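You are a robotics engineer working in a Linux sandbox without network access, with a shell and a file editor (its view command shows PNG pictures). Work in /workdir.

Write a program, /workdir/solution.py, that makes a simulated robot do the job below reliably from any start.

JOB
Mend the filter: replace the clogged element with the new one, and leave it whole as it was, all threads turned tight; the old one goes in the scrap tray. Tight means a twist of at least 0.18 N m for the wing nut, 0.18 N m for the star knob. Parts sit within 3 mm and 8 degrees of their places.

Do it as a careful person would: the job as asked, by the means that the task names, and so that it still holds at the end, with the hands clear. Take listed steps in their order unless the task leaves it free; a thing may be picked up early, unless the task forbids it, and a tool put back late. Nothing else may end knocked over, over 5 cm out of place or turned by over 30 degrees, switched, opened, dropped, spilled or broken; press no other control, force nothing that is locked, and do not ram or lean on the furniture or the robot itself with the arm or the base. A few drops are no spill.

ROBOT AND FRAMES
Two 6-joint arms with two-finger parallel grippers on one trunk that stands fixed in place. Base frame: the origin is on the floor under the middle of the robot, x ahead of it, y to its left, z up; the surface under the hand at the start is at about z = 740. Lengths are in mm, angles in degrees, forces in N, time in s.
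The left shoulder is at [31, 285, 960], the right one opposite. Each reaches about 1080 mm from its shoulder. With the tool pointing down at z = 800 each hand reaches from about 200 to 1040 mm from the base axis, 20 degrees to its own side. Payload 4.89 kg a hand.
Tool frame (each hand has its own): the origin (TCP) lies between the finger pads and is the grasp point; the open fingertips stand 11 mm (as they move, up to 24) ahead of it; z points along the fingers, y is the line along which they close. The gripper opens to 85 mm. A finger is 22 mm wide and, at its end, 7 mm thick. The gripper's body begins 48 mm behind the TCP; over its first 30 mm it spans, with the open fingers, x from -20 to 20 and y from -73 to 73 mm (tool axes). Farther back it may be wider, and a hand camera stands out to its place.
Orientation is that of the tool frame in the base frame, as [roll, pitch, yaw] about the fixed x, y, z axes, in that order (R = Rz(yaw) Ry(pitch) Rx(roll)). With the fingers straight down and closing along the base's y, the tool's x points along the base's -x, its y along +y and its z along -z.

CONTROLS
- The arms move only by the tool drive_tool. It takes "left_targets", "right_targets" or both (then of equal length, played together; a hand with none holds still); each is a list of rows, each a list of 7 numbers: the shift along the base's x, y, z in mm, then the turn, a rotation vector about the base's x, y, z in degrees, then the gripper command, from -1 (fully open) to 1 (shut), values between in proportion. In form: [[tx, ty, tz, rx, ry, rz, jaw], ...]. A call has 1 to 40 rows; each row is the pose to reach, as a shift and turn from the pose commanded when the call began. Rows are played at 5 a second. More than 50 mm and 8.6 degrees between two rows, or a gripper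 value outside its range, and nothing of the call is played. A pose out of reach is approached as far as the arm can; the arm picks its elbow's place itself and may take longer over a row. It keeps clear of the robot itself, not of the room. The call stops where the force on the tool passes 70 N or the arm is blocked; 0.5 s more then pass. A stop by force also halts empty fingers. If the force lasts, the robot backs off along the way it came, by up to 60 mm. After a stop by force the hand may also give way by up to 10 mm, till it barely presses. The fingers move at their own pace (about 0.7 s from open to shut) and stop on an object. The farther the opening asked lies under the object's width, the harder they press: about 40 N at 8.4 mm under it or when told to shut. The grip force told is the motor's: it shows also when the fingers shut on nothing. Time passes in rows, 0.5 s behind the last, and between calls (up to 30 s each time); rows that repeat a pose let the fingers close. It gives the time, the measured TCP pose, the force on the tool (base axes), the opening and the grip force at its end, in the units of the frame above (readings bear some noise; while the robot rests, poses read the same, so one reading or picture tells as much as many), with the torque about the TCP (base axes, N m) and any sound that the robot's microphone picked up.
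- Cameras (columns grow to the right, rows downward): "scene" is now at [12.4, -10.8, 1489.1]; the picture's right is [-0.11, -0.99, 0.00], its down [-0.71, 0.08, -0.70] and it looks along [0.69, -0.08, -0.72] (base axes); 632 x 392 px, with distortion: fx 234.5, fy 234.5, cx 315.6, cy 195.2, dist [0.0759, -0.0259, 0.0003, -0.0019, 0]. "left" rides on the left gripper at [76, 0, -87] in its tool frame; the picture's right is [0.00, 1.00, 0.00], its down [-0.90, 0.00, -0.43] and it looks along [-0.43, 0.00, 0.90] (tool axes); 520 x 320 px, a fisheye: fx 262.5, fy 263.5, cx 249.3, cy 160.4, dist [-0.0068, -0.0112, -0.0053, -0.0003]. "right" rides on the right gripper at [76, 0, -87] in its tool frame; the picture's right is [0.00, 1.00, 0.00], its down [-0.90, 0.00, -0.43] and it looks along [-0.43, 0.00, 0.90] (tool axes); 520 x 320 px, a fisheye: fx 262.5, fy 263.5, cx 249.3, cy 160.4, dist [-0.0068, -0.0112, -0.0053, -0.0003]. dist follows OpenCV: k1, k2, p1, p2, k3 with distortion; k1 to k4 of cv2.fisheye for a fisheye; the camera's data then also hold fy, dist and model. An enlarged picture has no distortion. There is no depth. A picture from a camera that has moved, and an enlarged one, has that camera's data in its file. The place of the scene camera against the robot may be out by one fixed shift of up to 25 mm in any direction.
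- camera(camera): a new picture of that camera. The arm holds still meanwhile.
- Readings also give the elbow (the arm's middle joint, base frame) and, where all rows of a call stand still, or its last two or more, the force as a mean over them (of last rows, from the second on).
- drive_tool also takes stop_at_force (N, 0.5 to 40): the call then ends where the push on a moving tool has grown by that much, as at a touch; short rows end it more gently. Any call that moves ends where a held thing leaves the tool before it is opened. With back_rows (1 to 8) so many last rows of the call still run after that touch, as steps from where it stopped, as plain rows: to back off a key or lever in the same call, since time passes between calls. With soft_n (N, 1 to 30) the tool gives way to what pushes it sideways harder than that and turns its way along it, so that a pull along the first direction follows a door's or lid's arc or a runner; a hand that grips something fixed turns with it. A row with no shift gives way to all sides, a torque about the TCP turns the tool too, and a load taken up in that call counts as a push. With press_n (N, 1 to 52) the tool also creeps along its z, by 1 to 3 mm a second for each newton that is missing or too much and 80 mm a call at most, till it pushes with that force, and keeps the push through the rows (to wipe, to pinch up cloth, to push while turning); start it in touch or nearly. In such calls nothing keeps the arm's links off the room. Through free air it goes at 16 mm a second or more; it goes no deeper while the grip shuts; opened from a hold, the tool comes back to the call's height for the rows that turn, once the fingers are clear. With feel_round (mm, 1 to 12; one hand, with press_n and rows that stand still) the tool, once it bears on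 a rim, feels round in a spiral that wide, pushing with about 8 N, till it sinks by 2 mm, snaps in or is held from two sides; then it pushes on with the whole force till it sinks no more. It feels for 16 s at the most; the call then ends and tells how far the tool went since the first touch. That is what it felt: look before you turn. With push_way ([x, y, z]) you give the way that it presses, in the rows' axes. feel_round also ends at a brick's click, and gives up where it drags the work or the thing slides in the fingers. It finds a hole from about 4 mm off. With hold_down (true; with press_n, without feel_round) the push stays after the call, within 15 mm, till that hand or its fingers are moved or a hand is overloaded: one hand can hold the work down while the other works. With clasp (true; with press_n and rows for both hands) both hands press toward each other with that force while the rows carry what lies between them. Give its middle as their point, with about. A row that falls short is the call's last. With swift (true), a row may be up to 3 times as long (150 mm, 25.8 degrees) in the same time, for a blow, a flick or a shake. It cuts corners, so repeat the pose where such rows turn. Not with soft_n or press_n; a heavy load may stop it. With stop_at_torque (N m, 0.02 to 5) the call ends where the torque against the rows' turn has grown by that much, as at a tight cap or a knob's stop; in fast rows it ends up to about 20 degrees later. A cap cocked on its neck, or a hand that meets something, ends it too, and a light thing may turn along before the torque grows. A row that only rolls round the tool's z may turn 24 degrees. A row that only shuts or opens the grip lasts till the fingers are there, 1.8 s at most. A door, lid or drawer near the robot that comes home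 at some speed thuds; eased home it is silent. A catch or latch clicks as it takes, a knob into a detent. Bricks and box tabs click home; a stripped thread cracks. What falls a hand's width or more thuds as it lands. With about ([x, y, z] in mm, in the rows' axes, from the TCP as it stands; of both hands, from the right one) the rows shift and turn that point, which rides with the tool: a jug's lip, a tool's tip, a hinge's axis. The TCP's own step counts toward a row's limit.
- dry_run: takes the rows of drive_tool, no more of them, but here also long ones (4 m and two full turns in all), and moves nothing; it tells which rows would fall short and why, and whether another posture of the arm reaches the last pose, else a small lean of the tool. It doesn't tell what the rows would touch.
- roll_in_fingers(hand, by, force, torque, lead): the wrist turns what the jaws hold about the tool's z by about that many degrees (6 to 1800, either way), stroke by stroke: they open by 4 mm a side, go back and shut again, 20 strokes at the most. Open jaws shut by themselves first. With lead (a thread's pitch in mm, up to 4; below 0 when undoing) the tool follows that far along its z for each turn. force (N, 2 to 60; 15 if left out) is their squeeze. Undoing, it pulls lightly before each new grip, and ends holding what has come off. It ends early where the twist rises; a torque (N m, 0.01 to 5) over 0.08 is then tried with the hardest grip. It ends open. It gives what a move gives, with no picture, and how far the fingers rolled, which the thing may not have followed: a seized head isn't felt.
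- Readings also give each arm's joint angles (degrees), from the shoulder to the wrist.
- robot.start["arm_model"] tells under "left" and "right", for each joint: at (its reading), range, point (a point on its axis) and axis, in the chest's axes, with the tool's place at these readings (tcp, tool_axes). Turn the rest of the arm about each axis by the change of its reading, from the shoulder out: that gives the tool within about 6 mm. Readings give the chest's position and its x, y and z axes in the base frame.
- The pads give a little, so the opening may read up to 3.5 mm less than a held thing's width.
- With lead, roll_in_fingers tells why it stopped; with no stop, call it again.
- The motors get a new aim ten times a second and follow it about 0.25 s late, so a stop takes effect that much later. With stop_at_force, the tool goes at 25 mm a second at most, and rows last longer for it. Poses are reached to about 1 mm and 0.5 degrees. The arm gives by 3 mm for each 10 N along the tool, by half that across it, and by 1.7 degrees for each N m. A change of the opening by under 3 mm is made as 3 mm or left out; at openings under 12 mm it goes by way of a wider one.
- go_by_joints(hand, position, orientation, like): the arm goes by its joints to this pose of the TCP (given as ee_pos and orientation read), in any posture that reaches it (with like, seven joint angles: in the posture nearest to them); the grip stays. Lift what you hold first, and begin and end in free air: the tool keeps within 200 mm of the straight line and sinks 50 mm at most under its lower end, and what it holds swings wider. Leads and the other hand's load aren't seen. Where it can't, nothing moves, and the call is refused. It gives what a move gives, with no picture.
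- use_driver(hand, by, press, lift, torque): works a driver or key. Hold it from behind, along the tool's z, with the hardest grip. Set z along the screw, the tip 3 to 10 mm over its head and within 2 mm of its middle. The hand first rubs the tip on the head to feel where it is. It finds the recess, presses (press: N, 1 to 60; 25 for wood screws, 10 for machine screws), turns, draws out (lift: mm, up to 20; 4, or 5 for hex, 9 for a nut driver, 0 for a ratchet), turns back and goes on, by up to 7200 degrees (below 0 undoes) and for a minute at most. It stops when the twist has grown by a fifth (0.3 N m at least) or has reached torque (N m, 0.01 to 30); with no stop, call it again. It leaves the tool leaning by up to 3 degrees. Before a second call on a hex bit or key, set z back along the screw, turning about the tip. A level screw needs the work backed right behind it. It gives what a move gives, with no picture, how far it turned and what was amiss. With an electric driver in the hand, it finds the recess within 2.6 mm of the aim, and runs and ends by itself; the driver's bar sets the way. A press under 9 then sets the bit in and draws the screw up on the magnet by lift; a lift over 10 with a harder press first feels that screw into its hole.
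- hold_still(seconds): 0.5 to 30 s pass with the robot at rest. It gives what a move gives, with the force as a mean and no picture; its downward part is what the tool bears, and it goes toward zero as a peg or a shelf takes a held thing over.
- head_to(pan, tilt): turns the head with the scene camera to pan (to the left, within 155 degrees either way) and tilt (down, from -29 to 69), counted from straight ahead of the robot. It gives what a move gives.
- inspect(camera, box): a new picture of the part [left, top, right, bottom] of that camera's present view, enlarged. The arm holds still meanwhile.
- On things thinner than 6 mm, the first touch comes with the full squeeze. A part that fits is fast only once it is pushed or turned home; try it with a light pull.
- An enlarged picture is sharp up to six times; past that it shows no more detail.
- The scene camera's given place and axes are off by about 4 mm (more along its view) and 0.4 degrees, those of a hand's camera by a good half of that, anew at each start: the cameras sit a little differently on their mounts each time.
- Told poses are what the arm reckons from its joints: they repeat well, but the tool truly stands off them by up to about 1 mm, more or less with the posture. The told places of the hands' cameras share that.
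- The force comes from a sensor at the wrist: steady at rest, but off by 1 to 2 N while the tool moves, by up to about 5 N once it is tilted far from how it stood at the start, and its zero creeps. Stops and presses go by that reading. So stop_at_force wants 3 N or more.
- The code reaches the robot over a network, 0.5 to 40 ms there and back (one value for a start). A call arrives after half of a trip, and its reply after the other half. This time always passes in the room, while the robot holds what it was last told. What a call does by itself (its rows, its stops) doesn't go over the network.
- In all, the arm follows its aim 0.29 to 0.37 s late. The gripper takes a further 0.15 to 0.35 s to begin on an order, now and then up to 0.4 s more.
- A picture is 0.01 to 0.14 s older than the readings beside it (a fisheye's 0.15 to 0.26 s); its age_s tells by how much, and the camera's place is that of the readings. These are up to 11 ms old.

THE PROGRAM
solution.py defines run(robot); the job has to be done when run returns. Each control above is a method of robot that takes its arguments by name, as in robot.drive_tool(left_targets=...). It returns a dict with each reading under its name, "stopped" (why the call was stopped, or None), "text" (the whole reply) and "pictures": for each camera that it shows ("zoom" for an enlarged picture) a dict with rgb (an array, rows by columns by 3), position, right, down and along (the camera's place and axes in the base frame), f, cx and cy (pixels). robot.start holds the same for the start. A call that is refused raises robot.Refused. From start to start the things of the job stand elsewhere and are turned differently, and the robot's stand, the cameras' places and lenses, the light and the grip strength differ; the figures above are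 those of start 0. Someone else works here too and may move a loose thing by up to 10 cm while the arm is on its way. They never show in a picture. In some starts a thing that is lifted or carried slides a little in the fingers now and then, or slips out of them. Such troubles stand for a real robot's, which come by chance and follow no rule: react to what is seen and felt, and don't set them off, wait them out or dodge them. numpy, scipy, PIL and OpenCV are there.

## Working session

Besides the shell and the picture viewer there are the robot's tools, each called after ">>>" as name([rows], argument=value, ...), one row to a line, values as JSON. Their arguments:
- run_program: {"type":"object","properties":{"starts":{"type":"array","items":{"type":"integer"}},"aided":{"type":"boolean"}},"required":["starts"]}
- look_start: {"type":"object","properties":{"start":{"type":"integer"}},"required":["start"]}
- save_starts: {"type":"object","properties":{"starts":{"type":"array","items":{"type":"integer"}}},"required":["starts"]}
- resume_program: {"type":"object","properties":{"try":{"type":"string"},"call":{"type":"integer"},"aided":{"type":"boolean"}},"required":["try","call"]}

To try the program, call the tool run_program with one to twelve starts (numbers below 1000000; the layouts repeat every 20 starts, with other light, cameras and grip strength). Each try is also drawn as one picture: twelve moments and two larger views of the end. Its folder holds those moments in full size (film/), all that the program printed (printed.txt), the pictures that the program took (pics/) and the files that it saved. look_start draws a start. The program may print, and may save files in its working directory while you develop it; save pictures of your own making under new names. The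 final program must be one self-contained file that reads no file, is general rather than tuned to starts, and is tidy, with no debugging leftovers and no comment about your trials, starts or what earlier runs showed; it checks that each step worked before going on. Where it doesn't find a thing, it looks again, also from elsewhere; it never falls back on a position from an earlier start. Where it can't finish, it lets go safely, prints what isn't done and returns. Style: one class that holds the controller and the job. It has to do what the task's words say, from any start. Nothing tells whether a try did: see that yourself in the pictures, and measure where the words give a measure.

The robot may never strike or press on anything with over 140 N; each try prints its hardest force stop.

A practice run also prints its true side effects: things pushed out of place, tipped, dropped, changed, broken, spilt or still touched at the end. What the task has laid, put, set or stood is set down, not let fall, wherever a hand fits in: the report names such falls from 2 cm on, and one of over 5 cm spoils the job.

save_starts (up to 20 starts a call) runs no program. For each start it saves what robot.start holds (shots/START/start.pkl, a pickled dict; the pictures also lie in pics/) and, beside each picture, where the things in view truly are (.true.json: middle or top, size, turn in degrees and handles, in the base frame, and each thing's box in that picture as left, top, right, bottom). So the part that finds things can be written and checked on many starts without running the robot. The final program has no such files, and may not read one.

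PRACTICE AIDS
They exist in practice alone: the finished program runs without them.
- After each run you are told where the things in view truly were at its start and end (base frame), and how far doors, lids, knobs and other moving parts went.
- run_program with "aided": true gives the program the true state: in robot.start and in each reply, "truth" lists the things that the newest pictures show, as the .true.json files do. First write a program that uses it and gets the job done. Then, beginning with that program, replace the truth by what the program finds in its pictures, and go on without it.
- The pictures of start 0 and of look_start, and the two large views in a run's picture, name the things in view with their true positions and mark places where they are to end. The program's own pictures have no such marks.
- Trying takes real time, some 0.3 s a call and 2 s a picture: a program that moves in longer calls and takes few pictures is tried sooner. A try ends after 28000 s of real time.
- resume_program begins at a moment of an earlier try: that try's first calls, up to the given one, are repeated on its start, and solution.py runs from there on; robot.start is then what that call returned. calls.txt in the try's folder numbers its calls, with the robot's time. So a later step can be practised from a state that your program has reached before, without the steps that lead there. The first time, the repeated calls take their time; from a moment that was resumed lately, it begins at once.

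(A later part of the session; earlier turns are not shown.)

View /tmp/m.png

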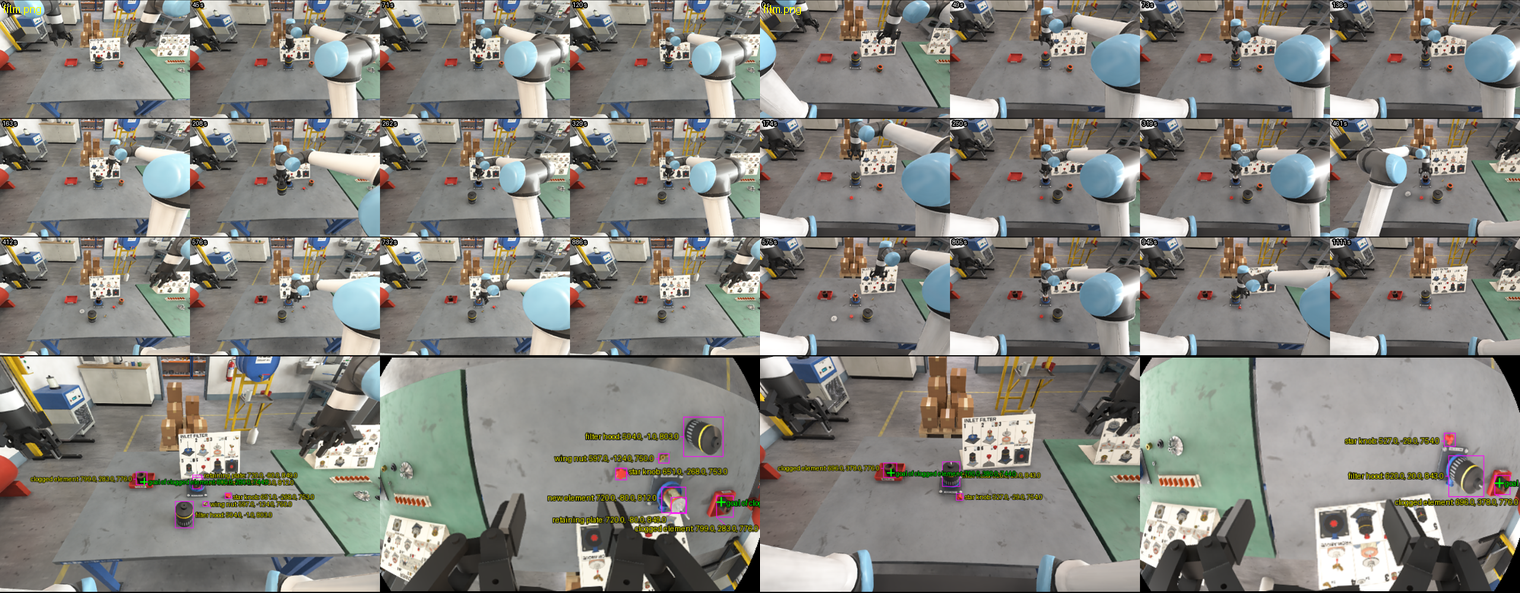

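```bash
cd /workdir; wc -l src/*.py; cat src/a_vision.py src/b_things.py
```

```text
  322 src/a_vision.py
  126 src/b_things.py
   94 src/c_arms.py
  679 src/d_job.py
 1221 total
"""Mend the filter: take it apart, scrap the clogged element, fit the new one and screw it together.

Lengths are in mm and angles in degrees. A pose is a 4 x 4 matrix in the base frame; a part's origin is
the middle of its foot. An aim is a tool pose as (x, y, z, yaw, lean): at yaw and lean 0 the fingers
point down with the camera on the robot's side, and a lean tips the hand's body away from its camera.
"""

import contextlib
import itertools
import math
from types import SimpleNamespace

import cv2
import numpy as np
from scipy.optimize import least_squares
from scipy.spatial import cKDTree
from scipy.spatial.transform import Rotation

UP = np.array([0.0, 0.0, 1.0])
TIP = 24.0  # the fingertips, ahead of the TCP


# ---------------------------------------------------------------- poses

def turn(axes, degrees):
    return Rotation.from_euler(axes, degrees, degrees=True).as_matrix()


def pose_of(position, rotation=np.eye(3)):
    pose = np.zeros(np.broadcast_shapes(np.shape(position)[:-1], rotation.shape[:-2]) + (4, 4))
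    pose[..., :3, :3], pose[..., :3, 3], pose[..., 3, 3] = rotation, position, 1
    return pose


def placed(pose, points):
    """Points of a thing's own frame, for one pose of it or for each of many."""
    origin = pose[:3, 3] if pose.ndim == 2 else pose[:, None, :3, 3]
    return points @ np.swapaxes(pose[..., :3, :3], -1, -2) + origin


def tool_pose(aim):
    aim = np.asarray(aim, float)
    return pose_of(aim[..., :3], turn("yz", aim[..., [4, 3]]) * [-1, 1, -1])


def aim_with(aim, z=None, yaw=None):
    return np.array([aim[0], aim[1], aim[2] if z is None else z, aim[3] if yaw is None else yaw, aim[4]])


def aim_for(grip, place, yaw):
    """The aim at which a part stands upright on a place, if grip is its pose in the tool frame."""
    aim = np.array([0, 0, 0, yaw, math.degrees(math.atan2(grip[0, 2], -grip[2, 2]))])
    aim[:3] = place - placed(tool_pose(aim), grip[:3, 3])
    return aim


def steps_between(a, b, shift=45.0, swing=7.5):
    count = math.ceil(max(1, math.dist(a[:3], b[:3]) / shift, math.dist(a[3:], b[3:]) / swing))
    return a + np.outer(np.arange(1, count + 1) / count, b - a)


def wrap(angle, period=360):
    return (angle + period / 2) % period - period / 2


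def heading(pose):
    return math.degrees(math.atan2(-pose[0, 1], pose[1, 1]))


def tilt_of(pose):
    return math.degrees(math.acos(np.clip(pose[2, 2], -1, 1)))


def apart(a, b):
    return math.dist(a[:2], b[:2])


def ring(radius, z, count):
    angle = np.linspace(0, 2 * np.pi, count, endpoint=False)
    return np.stack([radius * np.cos(angle), radius * np.sin(angle), np.full(count, float(z))], -1)


def grid(centre, reach, step):
    offsets = np.arange(-reach, reach + 1e-6, step)
    return np.stack(np.meshgrid(offsets, offsets, [0.0], indexing="ij"), -1)[:, :, 0] + centre


# ---------------------------------------------------------------- shapes

def edges_along(corners, spacing):
    """Pairs of close points along a line of straight edges: a point, and which way the edge runs."""
    pairs = []
    for a, b in zip(np.array(corners[:-1], float), np.array(corners[1:], float)):
        length = np.linalg.norm(b - a)
        count = max(1, round(length / spacing))
        points = a + np.outer((np.arange(count) + 0.5) / count, b - a)
        pairs.append(np.stack([points, points + 0.2 * (b - a) / length], 1))
    return np.concatenate(pairs)


def lobe_depth(points, lobes):
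    """How far a star's six lobes stand out from its mean radius at these points."""
    x, y, z = np.moveaxis(points, -1, 0)
    return lobes * np.cos(6 * np.arctan2(y, x)) * (np.hypot(x, y) > 11)


def section_image(corners):
    """A shape's section, drawn a little thin at ten pixels to the millimetre."""
    image = cv2.fillPoly(np.zeros((1300, 500), np.uint8), [np.int32(np.array(corners) * 10 + 5)], 1)
    return cv2.erode(image, np.ones((3, 3), np.uint8))


def turned_shape(profile, rims, lobes=0.0, wing=None):
    """A part turned from a profile of (radius, height), with the rims on it that show as edges."""
    radius, height = np.max(profile + (wing or []), 0) + [lobes, 0]
    edges = []
    for r, z in rims:
        points = ring(r, z, round(8 * math.sqrt(r) * (1.5 if lobes else 1)))
        pairs = np.stack([points, points @ turn("z", 1).T], 1)
        edges.append(pairs + pairs * [1, 1, 0] * lobe_depth(pairs, lobes)[..., None] / r)
    for side in (-1, 1) if wing else ():
        edges += [edges_along([(side * r, y, z) for r, z in wing], 2.5) for y in (-2, 2)]
        edges += [edges_along([(side * r, -2, z), (side * r, 2, z)], 2) for r, z in wing[1:-1]]
    walls = [(a, b) for a, b in zip(profile, profile[1:]) if b[1] - a[1] > 5 and not (lobes and a[0] > 11)]
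    skin = edges_along([(r, 0, z) for r, z in profile + (wing or [])], 12)[:, 0]
    cloud = np.concatenate([ring(r + lobes, z, 3 + int(r / 2)) for r, _, z in skin])
    return SimpleNamespace(edges=np.concatenate(edges), walls=walls, lobes=lobes, radius=radius, height=height,
                           body=section_image(profile), wing=section_image(wing) if wing else None,
                           middle=UP * height / 2, size=math.hypot(radius, height / 2), cloud=cloud)


def flat_shape(lines, faces, spacing):
    """A thing given by lines of straight edges, and by faces as (corner, side, other side)."""
    cloud = np.concatenate([[np.add(corner, np.multiply(a, u) + np.multiply(b, v))
                             for u in np.linspace(0, 1, 2 + int(np.linalg.norm(a) / 14))
                             for v in np.linspace(0, 1, 2 + int(np.linalg.norm(b) / 14))]
                            for corner, a, b in faces])
    radius, height = np.hypot(cloud[:, 0], cloud[:, 1]).max(), cloud[:, 2].max()
    return SimpleNamespace(edges=np.concatenate([edges_along(line, spacing) for line in lines]), body=None,
                           radius=radius, height=height, middle=UP * height / 2,
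                           size=math.hypot(radius, height / 2), cloud=cloud)


def inside(shape, points):
    def within(section, r):
        return section[np.clip(points[..., 2] * 10 + 5.5, 0, 1299).astype(int),
                       np.clip(r * 10 + 5.5, 0, 499).astype(int)] > 0

    solid = within(shape.body, np.hypot(points[..., 0], points[..., 1]) - lobe_depth(points, shape.lobes))
    if shape.wing is not None:
        solid |= within(shape.wing, abs(points[..., 0])) & (abs(points[..., 1]) < 1.85)
    return solid


def outline(shape, eye):
    """The edges and the sides of a shape that are seen from a point in its own frame."""
    if shape.body is None:
        return shape.edges
    edges = [shape.edges]
    for (r0, z0), (r1, z1) in shape.walls:
        cosine = (r0 + (r1 - r0) / (z1 - z0) * (eye[2] - z0)) / max(math.hypot(*eye[:2]), 1e-6)
        for side in (-1, 1) if abs(cosine) < 1 else ():
            way = turn("z", math.degrees(math.atan2(eye[1], eye[0]) + side * math.acos(cosine)))[:, 0]
            edges.append(edges_along([way * r0 + UP * z0, way * r1 + UP * z1], 3 + r0 / 8))
    edges = np.concatenate(edges)
    rays = eye - edges[:, 0]
    rays /= np.linalg.norm(rays, axis=1, keepdims=True)
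    steps = np.geomspace(0.8, 2 * shape.size, 50)
    return edges[~inside(shape, edges[:, :1] + steps[:, None] * rays[:, None]).any(1)]


# ---------------------------------------------------------------- pictures

def project(pic, points):
    """Pixels of base-frame points; far outside the picture for points behind the camera."""
    axes = np.array([pic["right"], pic["down"], pic["along"]], np.float32)
    x, y, z = np.moveaxis((points - pic["position"]).astype(np.float32) @ axes.T, -1, 0)
    r = np.maximum(np.hypot(x, y), 1e-6)
    k = [float(v) for v in pic.get("dist", [])]
    if pic.get("model") == "fisheye":
        angle = np.arctan2(r, z)
        a2 = np.minimum(angle * angle, 1.5)
        gain = angle * (1 + a2 * (k[0] + a2 * (k[1] + a2 * (k[2] + a2 * k[3])))) / r
    else:
        gain = 1 / np.maximum(z, 1e-3 * r)
        if k:
            r2 = np.minimum((r * gain) ** 2, 3.0)
            gain = gain * (1 + r2 * (k[0] + r2 * k[1]))
    return np.stack([pic["cx"] + pic["f"] * gain * x, pic["cy"] + pic.get("fy", pic["f"]) * gain * y], -1)


def moved(pic, change):
    """A picture whose camera's place is changed by a rigid motion."""
    axes = {name: change[:3, :3] @ pic[name] for name in ("right", "down", "along")}
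    return dict(pic, position=placed(change, pic["position"]), **axes)


def sample(image, pixels):
    """Bilinear values of an image at pixels of any shape; zero outside."""
    flat = np.clip(pixels.reshape(-1, 2), -9, 9999).astype(np.float32)
    count = len(flat)
    values = cv2.remap(image, np.resize(flat, (-(-count // 512), 512, 2)), None, cv2.INTER_LINEAR)
    return values.reshape((-1,) + image.shape[2:])[:count].reshape(pixels.shape[:-1] + image.shape[2:])


def in_view(pic, points):
    """Whether points lie in the picture and clear of the fingers of the hand that took it."""
    pixels = project(pic, points)
    seen = ((pixels > 2) & (pixels < np.array(pic["rgb"].shape[1::-1]) - 3)).all(-1)
    if "tool" in pic:
        to_tool = np.linalg.inv(pic["tool"])
        eye = placed(to_tool, pic["position"])
        rays = placed(to_tool, points) - eye
        length = np.linalg.norm(rays, axis=-1, keepdims=True)
        steps = np.arange(60, 180, 3.0)
        x, y, z = np.moveaxis(eye + (rays / length)[..., None, :] * steps[:, None], -1, 0)
        depth = abs(y) - pic["opening"] / 2
        finger = (abs(x) < np.where(z < -18, 20, 12)) & (z < TIP) & (depth < 10 + TIP - z)
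        seen &= ~(finger & ((depth > 0.3) | (z < -45)) & (steps < length - 1)).any(-1)
    return seen


def edge_strength(pic, blur, pixels, normals):
    """How much more the picture changes along the normals than square to them."""
    if ("edges", blur) not in pic:
        level = cv2.GaussianBlur(np.sqrt(pic["rgb"].astype(np.float32) / 255 + 0.02), (0, 0), blur)
        gx = cv2.Sobel(level, cv2.CV_32F, 1, 0, scale=blur / 8)
        gy = cv2.Sobel(level, cv2.CV_32F, 0, 1, scale=blur / 8)
        pic["edges", blur] = np.dstack([(gx * gx).mean(2), (gx * gy).mean(2), (gy * gy).mean(2)])
    xx, xy, yy = np.moveaxis(sample(pic["edges", blur], pixels), -1, 0)
    nx, ny = normals[..., 0], normals[..., 1]
    normal = xx * nx * nx + 2 * xy * nx * ny + yy * ny * ny
    return np.sqrt(np.maximum(normal - 3 * (xx + yy - normal), 0))


def across(pic, edges):
    """Pixels of edge points, and the edges' unit normals in the picture."""
    pixels = project(pic, edges)
    along = pixels[..., 1, :] - pixels[..., 0, :]
    along /= np.maximum(np.hypot(along[..., :1], along[..., 1:]), 1e-9)
    return pixels[..., 0, :], along[..., ::-1] * np.float32([-1, 1])


def edge_score(pic, blur, edges):
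    """From 0 to 1: how well the picture shows these edges."""
    strength = edge_strength(pic, blur, *across(pic, edges))
    return (strength / (strength + 0.012)).mean(-1)


def nearest_edges(pic, pixels, normals, reach):
    """How far along each normal the next edge of the picture lies, and how clear it is."""
    offsets = np.arange(-reach, reach + 0.1, 0.5)
    strength = edge_strength(pic, 1.2, pixels[:, None] + offsets[:, None] * normals[:, None], normals[:, None])
    before, here, after = strength[:, :-2], strength[:, 1:-1], strength[:, 2:]
    clear = here / (here + 0.012) * (here >= before) * (here > after) * np.exp(-(offsets[1:-1] / reach) ** 2)
    peak = offsets[1:-1] + np.clip(0.25 * (before - after) / np.minimum(before - 2 * here + after, -1e-9), -0.3, 0.3)
    best = np.arange(len(pixels)), clear.argmax(1)
    return peak[best], clear[best]


def seen_edges(pic, shape, pose):
    edges = outline(shape, placed(np.linalg.inv(pose), pic["position"]))
    return edges[in_view(pic, placed(pose, edges[:, 0]))]


def nudged(shape, pose, axes, change):
    """Poses shifted along the axes, and turned about them through the shape's middle."""
    middle = placed(pose, shape.middle)
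    rotation = Rotation.from_rotvec(change[..., 3:] @ axes.T, degrees=True).as_matrix()
    return pose_of(middle + change[..., :3] @ axes.T + rotation @ (pose[:3, 3] - middle), rotation @ pose[:3, :3])


def rough_fit(pic, shape, guess, spread, axes):
    """Breeds poses round a guess in ever sharper views; gives the best with its score."""
    edges = seen_edges(pic, shape, guess)
    if len(edges) < 20:
        return guess, 0.0
    points = edges[np.linspace(0, len(edges) - 1, min(len(edges), 110)).astype(int)].reshape(-1, 3)
    size = pic["f"] * shape.size / np.linalg.norm(placed(guess, shape.middle) - pic["position"])
    rng = np.random.default_rng(0)
    crowd = rng.uniform(-1, 1, (1500, 6)) * spread * np.sqrt(rng.random((1500, 1)))
    for blur in np.repeat(np.maximum(1.2, np.round(size / np.array([18, 30, 50, 90]))), 2):
        poses = nudged(shape, guess, axes, crowd)
        scores = edge_score(pic, blur, placed(poses, points).reshape(len(crowd), -1, 2, 3))
        order = np.argsort(-scores)[:30]
        a, b, c = crowd[order][rng.integers(30, size=(3, 400))]
        brood = a + 0.5 * (b - c) + rng.normal(size=a.shape) * spread * blur / size
        crowd = np.vstack([crowd[order], np.clip(brood, -1.3 * spread, 1.3 * spread)])
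    return poses[order[0]], scores[order[0]]


def fine_fit(pic, shape, pose, spread, axes):
    """Draws a shape's edges onto the nearest ones of the picture; gives the pose and its score."""
    free = np.eye(6)[spread > 0]
    for reach in (5, 4, 3, 2):
        edges = seen_edges(pic, shape, pose)
        if len(edges) < 20:
            return pose, 0.0
        pixels, normals = across(pic, placed(pose, edges))
        offsets, clear = nearest_edges(pic, pixels, normals, reach)
        slopes = np.stack([((project(pic, placed(nudged(shape, pose, axes, 0.1 * way), edges[:, 0])) - pixels)
                            * normals).sum(1) / 0.1 for way in free], 1)
        change = np.zeros(len(free))
        for _ in range(5):
            weights = clear ** 2 / (1 + ((slopes @ change - offsets) / (reach / 4)) ** 2)
            change = np.linalg.solve((slopes.T * weights) @ slopes + np.diag(2 / (free @ spread) ** 2),
                                     (slopes.T * weights) @ offsets)
        pose = nudged(shape, pose, axes, change @ free)
    pixels, normals = across(pic, placed(pose, edges))
    strength = edge_strength(pic, 1.2, pixels, normals)
    rarity = 1 / (3 + ((normals @ normals.T) ** 8).sum(1))  # so that one straight rim doesn't pass for a whole part
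    return pose, np.average(strength / (strength + 0.012), weights=rarity)


def fit(pic, shape, guesses, spread, axes=np.eye(3)):
    """The best pose of a shape near any of the guesses, and its score from 0 to 1.

    spread says how far it may be from them: three shifts along the axes and three turns about them.
    """
    spread = np.array(spread, float)
    rough = sorted((rough_fit(pic, shape, guess, spread, axes) for guess in guesses), key=lambda r: -r[1])
    return max((fine_fit(pic, shape, pose, spread, axes) for pose, _ in rough[:3]), key=lambda r: r[1])


# ---------------------------------------------------------------- the things

STUD = 179.0  # the stud's tip, over the bench
TRAY_FLOOR = 4.0

KNOB = turned_shape(
    [(3.3, 0), (9, 0), (9, 14), (15.5, 14), (16.46, 15.1), (16.46, 24.1), (14.73, 26), (0, 26), (0, 14), (3.3, 14)],
    [(3.3, 0), (9, 0), (16.46, 15.1), (16.46, 24.1), (14.73, 26)], lobes=1.92)
HOOD = turned_shape(
    [(0, 0), (44.8, 0), (44.8, 100), (16.9, 110), (16.9, 126), (0, 126)],
    [(44.8, 0), (45, 80), (45, 88), (44.8, 100), (16.9, 110), (16.9, 126), (3.55, 126)])
NUT = turned_shape(
    [(4.3, 0), (7.95, 0), (7.95, 10.6), (7.55, 11), (5.2, 11), (4.3, 10.1)],
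    [(4.3, 0), (7.95, 0), (7.95, 10.6), (7.55, 11), (5.2, 11), (4.3, 10.1)],
    wing=[(7.9, 2.1), (16.9, 8.1), (19.4, 16), (16.9, 20), (11.9, 19), (6.4, 11)])
PLATE = turned_shape(
    [(4.7, 0), (16.5, 0), (16.5, 5), (27.8, 5), (27.8, 8.3), (10.85, 8.3), (10.85, 20.4), (4.7, 20.4)],
    [(4.7, 0), (16.5, 0), (27.8, 5), (27.8, 8.3), (10.85, 8.3), (10.85, 20.4), (4.7, 20.4)])
ELEMENT = turned_shape(
    [(17.3, 0), (28.85, 0), (28.85, 63), (27.85, 64), (18.3, 64), (17.3, 63)],
    [(17.3, 0), (28.85, 1), (28.85, 57.3), (28.85, 63), (27.85, 64), (18.3, 64), (17.3, 63), (17.3, 58)])
HOUSING = turned_shape(
    [(0, 0), (99, 0), (99, 10), (90, 40), (4, 45), (4, STUD), (0, STUD)], [(52, 45)])
TRAY = flat_shape(
    [[(-x, -y, 30), (x, -y, 30), (x, y, 30), (-x, y, 30), (-x, -y, 30)] for x, y in ((75, 60), (71, 56))],
    [((-75, -60, 30), (150, 0, 0), (0, 120, 0))], 6)
LEAFLET = flat_shape(
    [[(-210, -96, 0), (-210, 54, 265), (210, 54, 265), (210, -96, 0),
      (-210, -96, 0), (-210, 96, 0), (210, 96, 0), (210, -96, 0)]],
    [((-210, -96, 0), (420, 0, 0), (0, 150, 265)), ((-210, 96, 0), (420, 0, 0), (0, -42, 200))]
    + [((x, -96, 0), (0, 192, 0), (0, 0, 40)) for x in (-210, 210)], 45)


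def new_thing(name, shape, marks=(), period=0):
    """marks: its patches of colour as (tint, height, radius). period: the turn after which it looks the same."""
    return SimpleNamespace(name=name, shape=shape, marks=marks, period=period, pose=None, lost=False, missed_at=[])


def new_part(name, shape, marks, seat, grip, width, opening, pinch, falls, leans=(0,), period=0, pitch=0, travel=0):
    """A thing that is handled.

    seat: its foot over the bench when fitted. grip: the TCP over its foot. travel: its thread's length.
    falls: the ways it may lie, as (spin, tilt). pinch: where it is held then, as (height, width).
    """
    part = new_thing(name, shape, marks, period)
    grips = [np.linalg.inv(tool_pose([lean / 3, 0, grip, 0, lean])) for lean in leans]
    vars(part).update(seat=seat, grips=grips, width=width, opening=opening, pinch=pinch, falls=falls,
                      pitch=pitch, travel=travel)
    return part


def lowest(shape, poses):
    return placed(poses, shape.edges[:, 0])[..., 2].min(-1)


def is_fallen(part):
    return tilt_of(part.pose) > 30


# ---------------------------------------------------------------- searching

def ramp(value, low, high):
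    return np.clip((value - low) / (high - low), 0, 1).astype(np.float32)


def tints(pic):
    """Maps from 0 to 1 of the colours that the things have, with the colour cast taken out."""
    if "tints" not in pic:
        rgb = pic["rgb"].astype(np.float32) / 255
        top, low = rgb.max(2), rgb.min(2)
        grey = (top - low < 0.25 * top) & (top > 0.15) & (top < 0.97)
        if grey.mean() > 0.02:
            cast = np.median(rgb[grey] / rgb[grey].mean(1, keepdims=True), 0)
            rgb = np.where(low[..., None] > 0.95, rgb, rgb / cast).astype(np.float32)
        hue, saturation, value = cv2.split(cv2.cvtColor(rgb, cv2.COLOR_RGB2HSV))
        hue = wrap(hue)
        vivid = ramp(saturation, 0.15, 0.33) * ramp(value, 0.1, 0.2)
        pic["tints"] = {
            "red": vivid * ramp(hue, -22, -12) * ramp(hue, 12, 7),
            "orange": vivid * ramp(hue, 6, 11) * ramp(hue, 40, 31),
            "yellow": vivid * ramp(hue, 26, 34) * ramp(hue, 72, 62),
            "dark": ramp(value / np.percentile(value, 75), 0.75, 0.5),
        }
    return pic["tints"]


def sightings(pic, thing, centre, reach):
    """Places round a centre where a picture seems to show a thing standing, the likeliest first."""
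    step = 4
    places = grid(centre, reach, step)
    likeness = 1.0
    for tint, z, radius in thing.marks:
        patch = sample(tints(pic)[tint], project(pic, places + UP * z))
        near, far = (cv2.GaussianBlur(patch, (0, 0), scale * radius / step) for scale in (0.5, 1.5))
        likeness = likeness * np.maximum(near - far, 0)
    if not thing.marks:
        blur = max(2, round(3 * pic["f"] / (pic["position"][2] - centre[2])))
        likeness = np.array([edge_score(pic, blur, row[:, None, None] + thing.shape.edges[::4]) for row in places])
    peaks = (likeness == cv2.dilate(likeness, np.ones((13, 13)))) & (likeness > 0.1 ** max(len(thing.marks), 1))
    return places[peaks][np.argsort(-likeness[peaks])]


def standing_poses(thing, place):
    """Upright poses of a thing on a place, turned every way that makes it look different."""
    return [pose_of(place, turn("z", yaw)) for yaw in range(0, thing.period or 1, 30)]


def lying_poses(part, place):
    """The poses in which a part may lie with its middle over a place."""
    shape = part.shape
    rotations = [turn("zyz", [*fall, yaw]) for fall in part.falls for yaw in range(0, 360, 30)]
    return [pose_of(place - rotation @ shape.middle * [1, 1, 0] - UP * lowest(shape, pose_of(0 * UP, rotation)),
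                    rotation) for rotation in rotations]


def best_leaflet(pics, centre, reach, step, yaws):
    """The pose round a centre at which these pictures best show the leaflet, and its score."""
    places = grid(centre, reach, step).astype(np.float32)
    scores = np.zeros((len(yaws),) + places.shape[:2], np.float32)
    for (i, yaw), pic in itertools.product(enumerate(yaws), pics):
        score = edge_score(pic, 2.0, places[:, :, None, None] + np.float32(LEAFLET.edges @ turn("z", yaw).T))
        scores[i] += score if "tool" in pic else cv2.dilate(score, np.ones((2 * round(15 / step) + 1,) * 2))
    i, j, k = np.unravel_index(scores.argmax(), scores.shape)
    return pose_of(places[j, k], turn("z", yaws[i])), scores.max() / len(pics)
```

```bash
cd /workdir; cat src/c_arms.py; cat dev/harness.py; cat dev/build.py
```

```text
# ---------------------------------------------------------------- the arms

OPEN = 85.0
ROLL = 167.0  # how far the wrist is rolled to either side
UPPER_ARM, FOREARM, WRIST, HAND = 425.0, 392.0, 100.0, 242.0
HAND_BALLS = [(0, 0, -70, 28), (0, 0, -100, 42), (0, 0, -145, 46), (0, 0, -195, 48), (0, 0, -265, 54),
              (82, 0, -103, 32), (45, 0, -118, 26), (-50, 0, -120, 28)]


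def new_hand(side, start):
    joints = start["arm_model"][side]
    tool = pose_of(start[f"{side}_ee_pos"], turn("xyz", start[f"{side}_orientation"]))
    shoulder = np.add(joints["point"][0], start["chest position"])
    hand = SimpleNamespace(
        side=side, shoulder=shoulder, rest=np.array([480, 1.07 * shoulder[1], 1190, 0, 0]),
        offset=np.subtract(joints["point"][5], joints["point"][0]) @ joints["axis"][1],
        lens=moved(start["pictures"][side], np.linalg.inv(tool)), mount=np.eye(4),
        sent=tool, opening=OPEN, hover=0.0, load=None, grip=None)
    hand.aim = aim_of(hand, tool)
    return hand


def facing(hand, points):
    """The heading of the arm's plane when its wrist is over these points."""
    x, y = np.moveaxis(points[..., :2] - hand.shoulder[:2], -1, 0)
    return np.degrees(np.arctan2(y, x) - np.arcsin(np.clip(hand.offset / np.hypot(x, y), -1, 1)))


def aim_of(hand, tool):
    ahead = facing(hand, placed(tool, -HAND * UP))
    return np.array([*tool[:3, 3], ahead + wrap(heading(tool) - ahead),
                     math.degrees(math.atan2(tool[2, 0], -tool[2, 2]))])


def arm_balls(hand, aims):
    """Middles and radii of balls that cover the arm, hand and load at each aim, and the reach left to spare."""
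    tools = tool_pose(aims)
    knuckle = tools[:, :3, 3] - HAND * tools[:, :3, 2]
    ahead = facing(hand, knuckle)
    sideways = turn("z", ahead[:, None])[:, :, 1]
    outward = np.cross(tools[:, :3, 2], sideways)
    inner = knuckle - WRIST * outward / np.linalg.norm(outward, axis=1, keepdims=True)
    wrist = inner - hand.offset * sideways
    span = np.linalg.norm(wrist - hand.shoulder, axis=1, keepdims=True)
    way = (wrist - hand.shoulder) / span
    along = (span ** 2 + UPPER_ARM ** 2 - FOREARM ** 2) / (2 * span)
    elbow = hand.shoulder + along * way + np.sqrt(np.maximum(UPPER_ARM ** 2 - along ** 2, 0)) * np.cross(way, sideways)
    links = [(hand.shoulder + hand.offset * sideways, elbow + hand.offset * sideways, 62, 8), (elbow, wrist, 48, 9),
             (wrist + 0.25 * (wrist - inner), inner, 58, 5), (inner + 0.3 * (inner - knuckle), knuckle, 56, 4)]
    half = (hand.load.width if hand.load else hand.opening) / 2
    balls = HAND_BALLS + [(0, side * y, z, radius) for side in (-1, 1) for y, z, radius in
                          ((half + 4, 12, 12), (half + 7, -8, 13), (half + 12, -30, 20), (half / 2 + 30, -58, 24))]
    if hand.load:
        balls += [(*point, 3) for point in placed(hand.grip, hand.load.shape.cloud)]
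    balls = np.array(balls, float)
    middles = np.concatenate([np.linspace(a, b, count, axis=1) for a, b, _, count in links]
                             + [placed(tools, balls[:, :3])], 1)
    radii = np.concatenate([[radius] * count for _, _, radius, count in links] + [balls[:, 3]])
    roll = np.degrees(np.arctan2((outward * tools[:, :3, 1]).sum(1), -(outward * tools[:, :3, 0]).sum(1)))
    roll = aims[:, 3] - ahead + wrap(-roll - aims[:, 3] + ahead)
    spare = np.min([UPPER_ARM + FOREARM - 8 - span[:, 0], span[:, 0] - 230, 5 * (174 - abs(roll))], 0)
    return middles, radii, spare


def routes(start, goal):
    """Ways from one aim to another that go up, across and down; short and level ones first."""
    ways, top = [], max(start[2], goal[2])
    for lift, (z0, z1) in itertools.product(range(0, 300, 30), [(top, top), (start[2], goal[2])]):
        up, over = aim_with(start, z0 + lift), aim_with(goal, z1 + lift)
        for by in [0 * UP, *ring(120, 0, 6), *ring(240, 0, 6)]:
            bend = [(up + over) / 2 + [*by, 0, 0]] if by.any() else []
            ways.append((2 * lift + 2 * np.linalg.norm(by) + 70 * (z0 != z1), [start, up, *bend, over, goal]))
    return [way for _, way in sorted(ways, key=lambda entry: entry[0])]


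def tipping(hand, part, side, lean, end_lean, swing):
    """Aims that pinch a fallen part from one side or the other, and lean and swing it over the bench where it lies."""
    top = part.pose[:3, 2]
    bench = lowest(part.shape, part.pose)
    aim = np.array([0, 0, 0, math.degrees(math.atan2(-side * top[1], -side * top[0])), lean])
    fingers = tool_pose(aim)[:3, :3]
    point = placed(part.pose, UP * part.pinch[0])
    corner = np.array([-11 * np.sign(lean), 0, TIP])  # the pads' lowest point
    inward = 12 * UP - corner
    aim[:3] = point - fingers @ (corner + inward * min(1, (point[2] - bench - 1) / (fingers @ inward)[2]))
    aim = aim_of(hand, tool_pose(aim))
    aims = steps_between(aim, aim + [0, 0, 0, swing, end_lean - lean], swing=5)
    poses = tool_pose(aims) @ np.linalg.inv(tool_pose(aim)) @ part.pose
    tips = placed(tool_pose(aims), np.array([(-11, 0, TIP), (11, 0, TIP)]))[..., 2].min(1)
    aims[:, :2] += (placed(part.pose, part.shape.middle) - placed(poses, part.shape.middle[None])[:, 0])[:, :2]
    aims[:, 2] += bench + 3 - np.minimum(lowest(part.shape, poses), tips)
    return np.vstack([aim, aims])


# ======================= practice logging =======================
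import pickle, base64, zlib, traceback, time as _time
np.set_printoptions(precision=2, suppress=True, linewidth=200)
RESUME = None
EXTRA = None
class Proxy:
    def __init__(s, r, n=0): s._r=r; s.n=n; s.truth={}; s.t=0; s.start=r.start; s.Refused=r.Refused; s._see(r.start)
    def _see(s, rep):
        s.t=rep.get('time_s', s.t)
        for t in rep.get('truth') or []: s.truth[t['name']]=dict(t, at=s.n)
    def __getattr__(s, name):
        f=getattr(s._r, name)
        def call(**k):
            s.n+=1; rep=f(**k); s._see(rep)
            extra=[l for l in rep['text'].split('\n') if not l.startswith(('left','right','chest','head pan','time_s','stopped','truth','stops so far','hardest press'))]
            if name=='drive_tool' and extra: P('   NOTE', str(extra)[:200])
            if rep.get('stopped') and 'asked' not in rep['stopped']: P('   STOP', rep['stopped'][:150])
            return rep
        return call
PX=None; FITS=[]
def P(*a): print(f'[{PX.n} {PX.t:.0f}]', *a)
_fit=fit; LAST=[]
def fit(pic, shape, guesses, spread, axes=np.eye(3)):
    r=_fit(pic, shape, guesses, spread, axes); LAST.append(round(float(r[1]),2))
    FITS.append(dict(call=PX.n, shape=[k for k,v in globals().items() if v is shape][0], guesses=guesses, spread=spread, axes=axes, pose=r[0], score=r[1],
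                     pic={k:v for k,v in pic.items() if isinstance(k,str) and k not in('rgb','tints')}, truth=dict(PX.truth)))
    return r
NAMES={'hood':'filter hood','filter':'filter hood','scrap tray':'scrap'}
def err(thing, pose):
    t=PX.truth.get(NAMES.get(thing.name, thing.name))
    if t is None or pose is None: return ''
    if 'centre' not in t: return f"err {pose[:2,3]-t['top'][:2]}"
    return f"err {placed(pose, UP*t['size'][2]/2)-t['centre']} tilt {t['tilt']}" + (f" dyaw {wrap(heading(pose)-t['yaw'],thing.period):.0f}" if thing.period else '') + ('' if t['at']==PX.n else ' (old)')
class Dev(FilterMender):
    def st(s, h): return f"z {s.reading(h,'ee_pos')[2]} yaw {h.aim[3]:.0f} F {s.reading(h,'force')} Tz {s.reading(h,'wrist_torque')[2]} w {s.reading(h,'width')} g {s.reading(h,'grasp_force')}"
    def match(s, hand, thing, place, *a):
        LAST.clear(); pose=FilterMender.match(s, hand, thing, place, *a)
        P('  match', hand.side[0], thing.name, LAST, 'NONE '+str(place) if pose is None else f'{pose[:3,3]} {heading(pose):.0f} t{tilt_of(pose):.0f}', err(thing, pose)); return pose
    def check_grip(s, hand):
        LAST.clear(); g0=hand.grip; ok=FilterMender.check_grip(s, hand); g=hand.grip
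        P('  grip', hand.load.name, LAST, ok, 'moved', g[:3,3]-g0[:3,3], f'lean {aim_for(g,0*UP,0)[4]:.1f} foot', (s.tool(hand)@g)[:3,3], err(hand.load, s.tool(hand)@g)); return ok
    def touch_down(s, hand, z, beyond):
        r=FilterMender.touch_down(s, hand, z, beyond); P('  touch', r, f'{hand.aim[2]-z:+.1f}', s.st(hand)); return r
    def grasp(s, hand, part, grip):
        r=FilterMender.grasp(s, hand, part, grip); P('  grasp', hand.side[0], part.name, hand.aim, s.st(hand)); return r
    def is_caught(s, hand, z, zero):
        r=FilterMender.is_caught(s, hand, z, zero); s.trace.append(f"{s.reading(hand,'force')[2]-zero:.0f}N"); return r
    def play(s, hand, aims, openings=None, **guard):
        y=hand.aim[3]; r=FilterMender.play(s, hand, aims, openings, **guard)
        if getattr(s,'screwing',0) and hand.aim[3]<y-1: s.trace.append(f"{'*' if r else ''}{y-hand.aim[3]:.0f}d:{s.reading(hand,'wrist_torque')[2]:.2f}")
        return r
    def unscrew(s, *a):
        s.trace=[]
        try: FilterMender.unscrew(s, *a)
        finally: P('  unscrew', ' '.join(s.trace))
    def screw(s, *a):
        s.trace=[]; s.screwing=1
        try: FilterMender.screw(s, *a)
        finally: s.screwing=0; P('  screw', ' '.join(s.trace), s.st(a[0]))
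    def best_tipping(s, part, hands):
        h,a=FilterMender.best_tipping(s, part, hands); P('  tipping', h.side, f'tilt {tilt_of(part.pose):.0f}', a[0], a[-1]); return h,a
    def shut_on(s, hand, part, width):
        try: FilterMender.shut_on(s, hand, part, width)
        finally:
            if is_fallen(part): P('  pinch', s.st(hand))
    def lower(s, hand, z, step, force=5):
        if force>5: P('  FIRM', f'{hand.aim[2]-z:.1f}')
        return FilterMender.lower(s, hand, z, step, force)
    def survey(s):
        FilterMender.survey(s); L=s.leaflet.pose
        P('  main', s.main.side, 'leaflet', None if L is None else (L[:2,3], round(heading(L))))
    def calibrate(s):
        FilterMender.calibrate(s); m=s.main.mount; e=s.main.lens['position']
        P('  axis', s.axis, 'mount', placed(m,e)-e, Rotation.from_matrix(m[:3,:3]).as_rotvec(degrees=True))
    def persist(s, action, *args):
        s.count=getattr(s,'count',-1)+1
        if RESUME and s.count<s.skip: return True
        d={k:v for k,v in vars(s).items() if k not in('robot','views','fresh','readings')}
        shapes={id(v):k for k,v in globals().items() if isinstance(v,SimpleNamespace)}
        import copy; 
        things=[dict(vars(t),shape=None) for t in s.things]
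        hands=[dict(vars(h),load=None,lens=dict(h.lens,rgb=h.lens['rgb'].shape)) for h in s.hands]
        pickle.dump(dict(things=things,hands=hands,axis=s.axis,main=s.main and s.main.side,skip=s.count,call=PX.n),open(f'state_{PX.n}.pkl','wb'))
        P('STEP', action.__name__, *[a.name for a in args])
        try: return FilterMender.persist(s, action, *args)
        finally: pickle.dump(FITS, open('fits.pkl','wb'))
def run(robot):
    global PX
    if RESUME:
        d=pickle.loads(zlib.decompress(base64.b64decode(RESUME))); PX=Proxy(robot,d['call'])
        hands=[SimpleNamespace(**h) for h in d['hands']]
        for h in hands: h.lens['rgb']=np.zeros(h.lens['rgb'],np.uint8)
        it=iter(hands); globals()['new_hand']=lambda *a: next(it)
        PX.start=dict(robot.hold_still(seconds=0.5),pictures={'scene':{}}); PX.n+=1
        m=Dev(PX); m.skip=d['skip']; m.axis=d['axis']; m.main=next((h for h in hands if h.side==d['main']),None)
        for h in hands: h.sent=m.tool(h); h.aim=aim_of(h,h.sent); h.hover=0
        for t,v in zip(m.things,d['things']): t.pose,t.lost=v['pose'],v['lost']
    else:
        PX=Proxy(robot); m=Dev(PX)
    if EXTRA: EXTRA(m)
    else: m.run()
    P('END')
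import sys,glob,zlib,base64
"""build.py clean | dev [state.pkl|-] [extra.py]"""
s=''.join(open(f).read() for f in sorted(glob.glob('/workdir/src/*.py')))
if sys.argv[1]!='clean':
    h=open('/workdir/dev/harness.py').read()
    if len(sys.argv)>2 and sys.argv[2]!='-': h=h.replace('RESUME = None','RESUME = %r'%base64.b64encode(zlib.compress(open(sys.argv[2],'rb').read())).decode())
    if len(sys.argv)>3: h+=open(sys.argv[3]).read()
    s+=h
compile(s,'solution.py','exec'); open('/workdir/solution.py','w').write(s); print(len(s.split('\n')),'lines')
```

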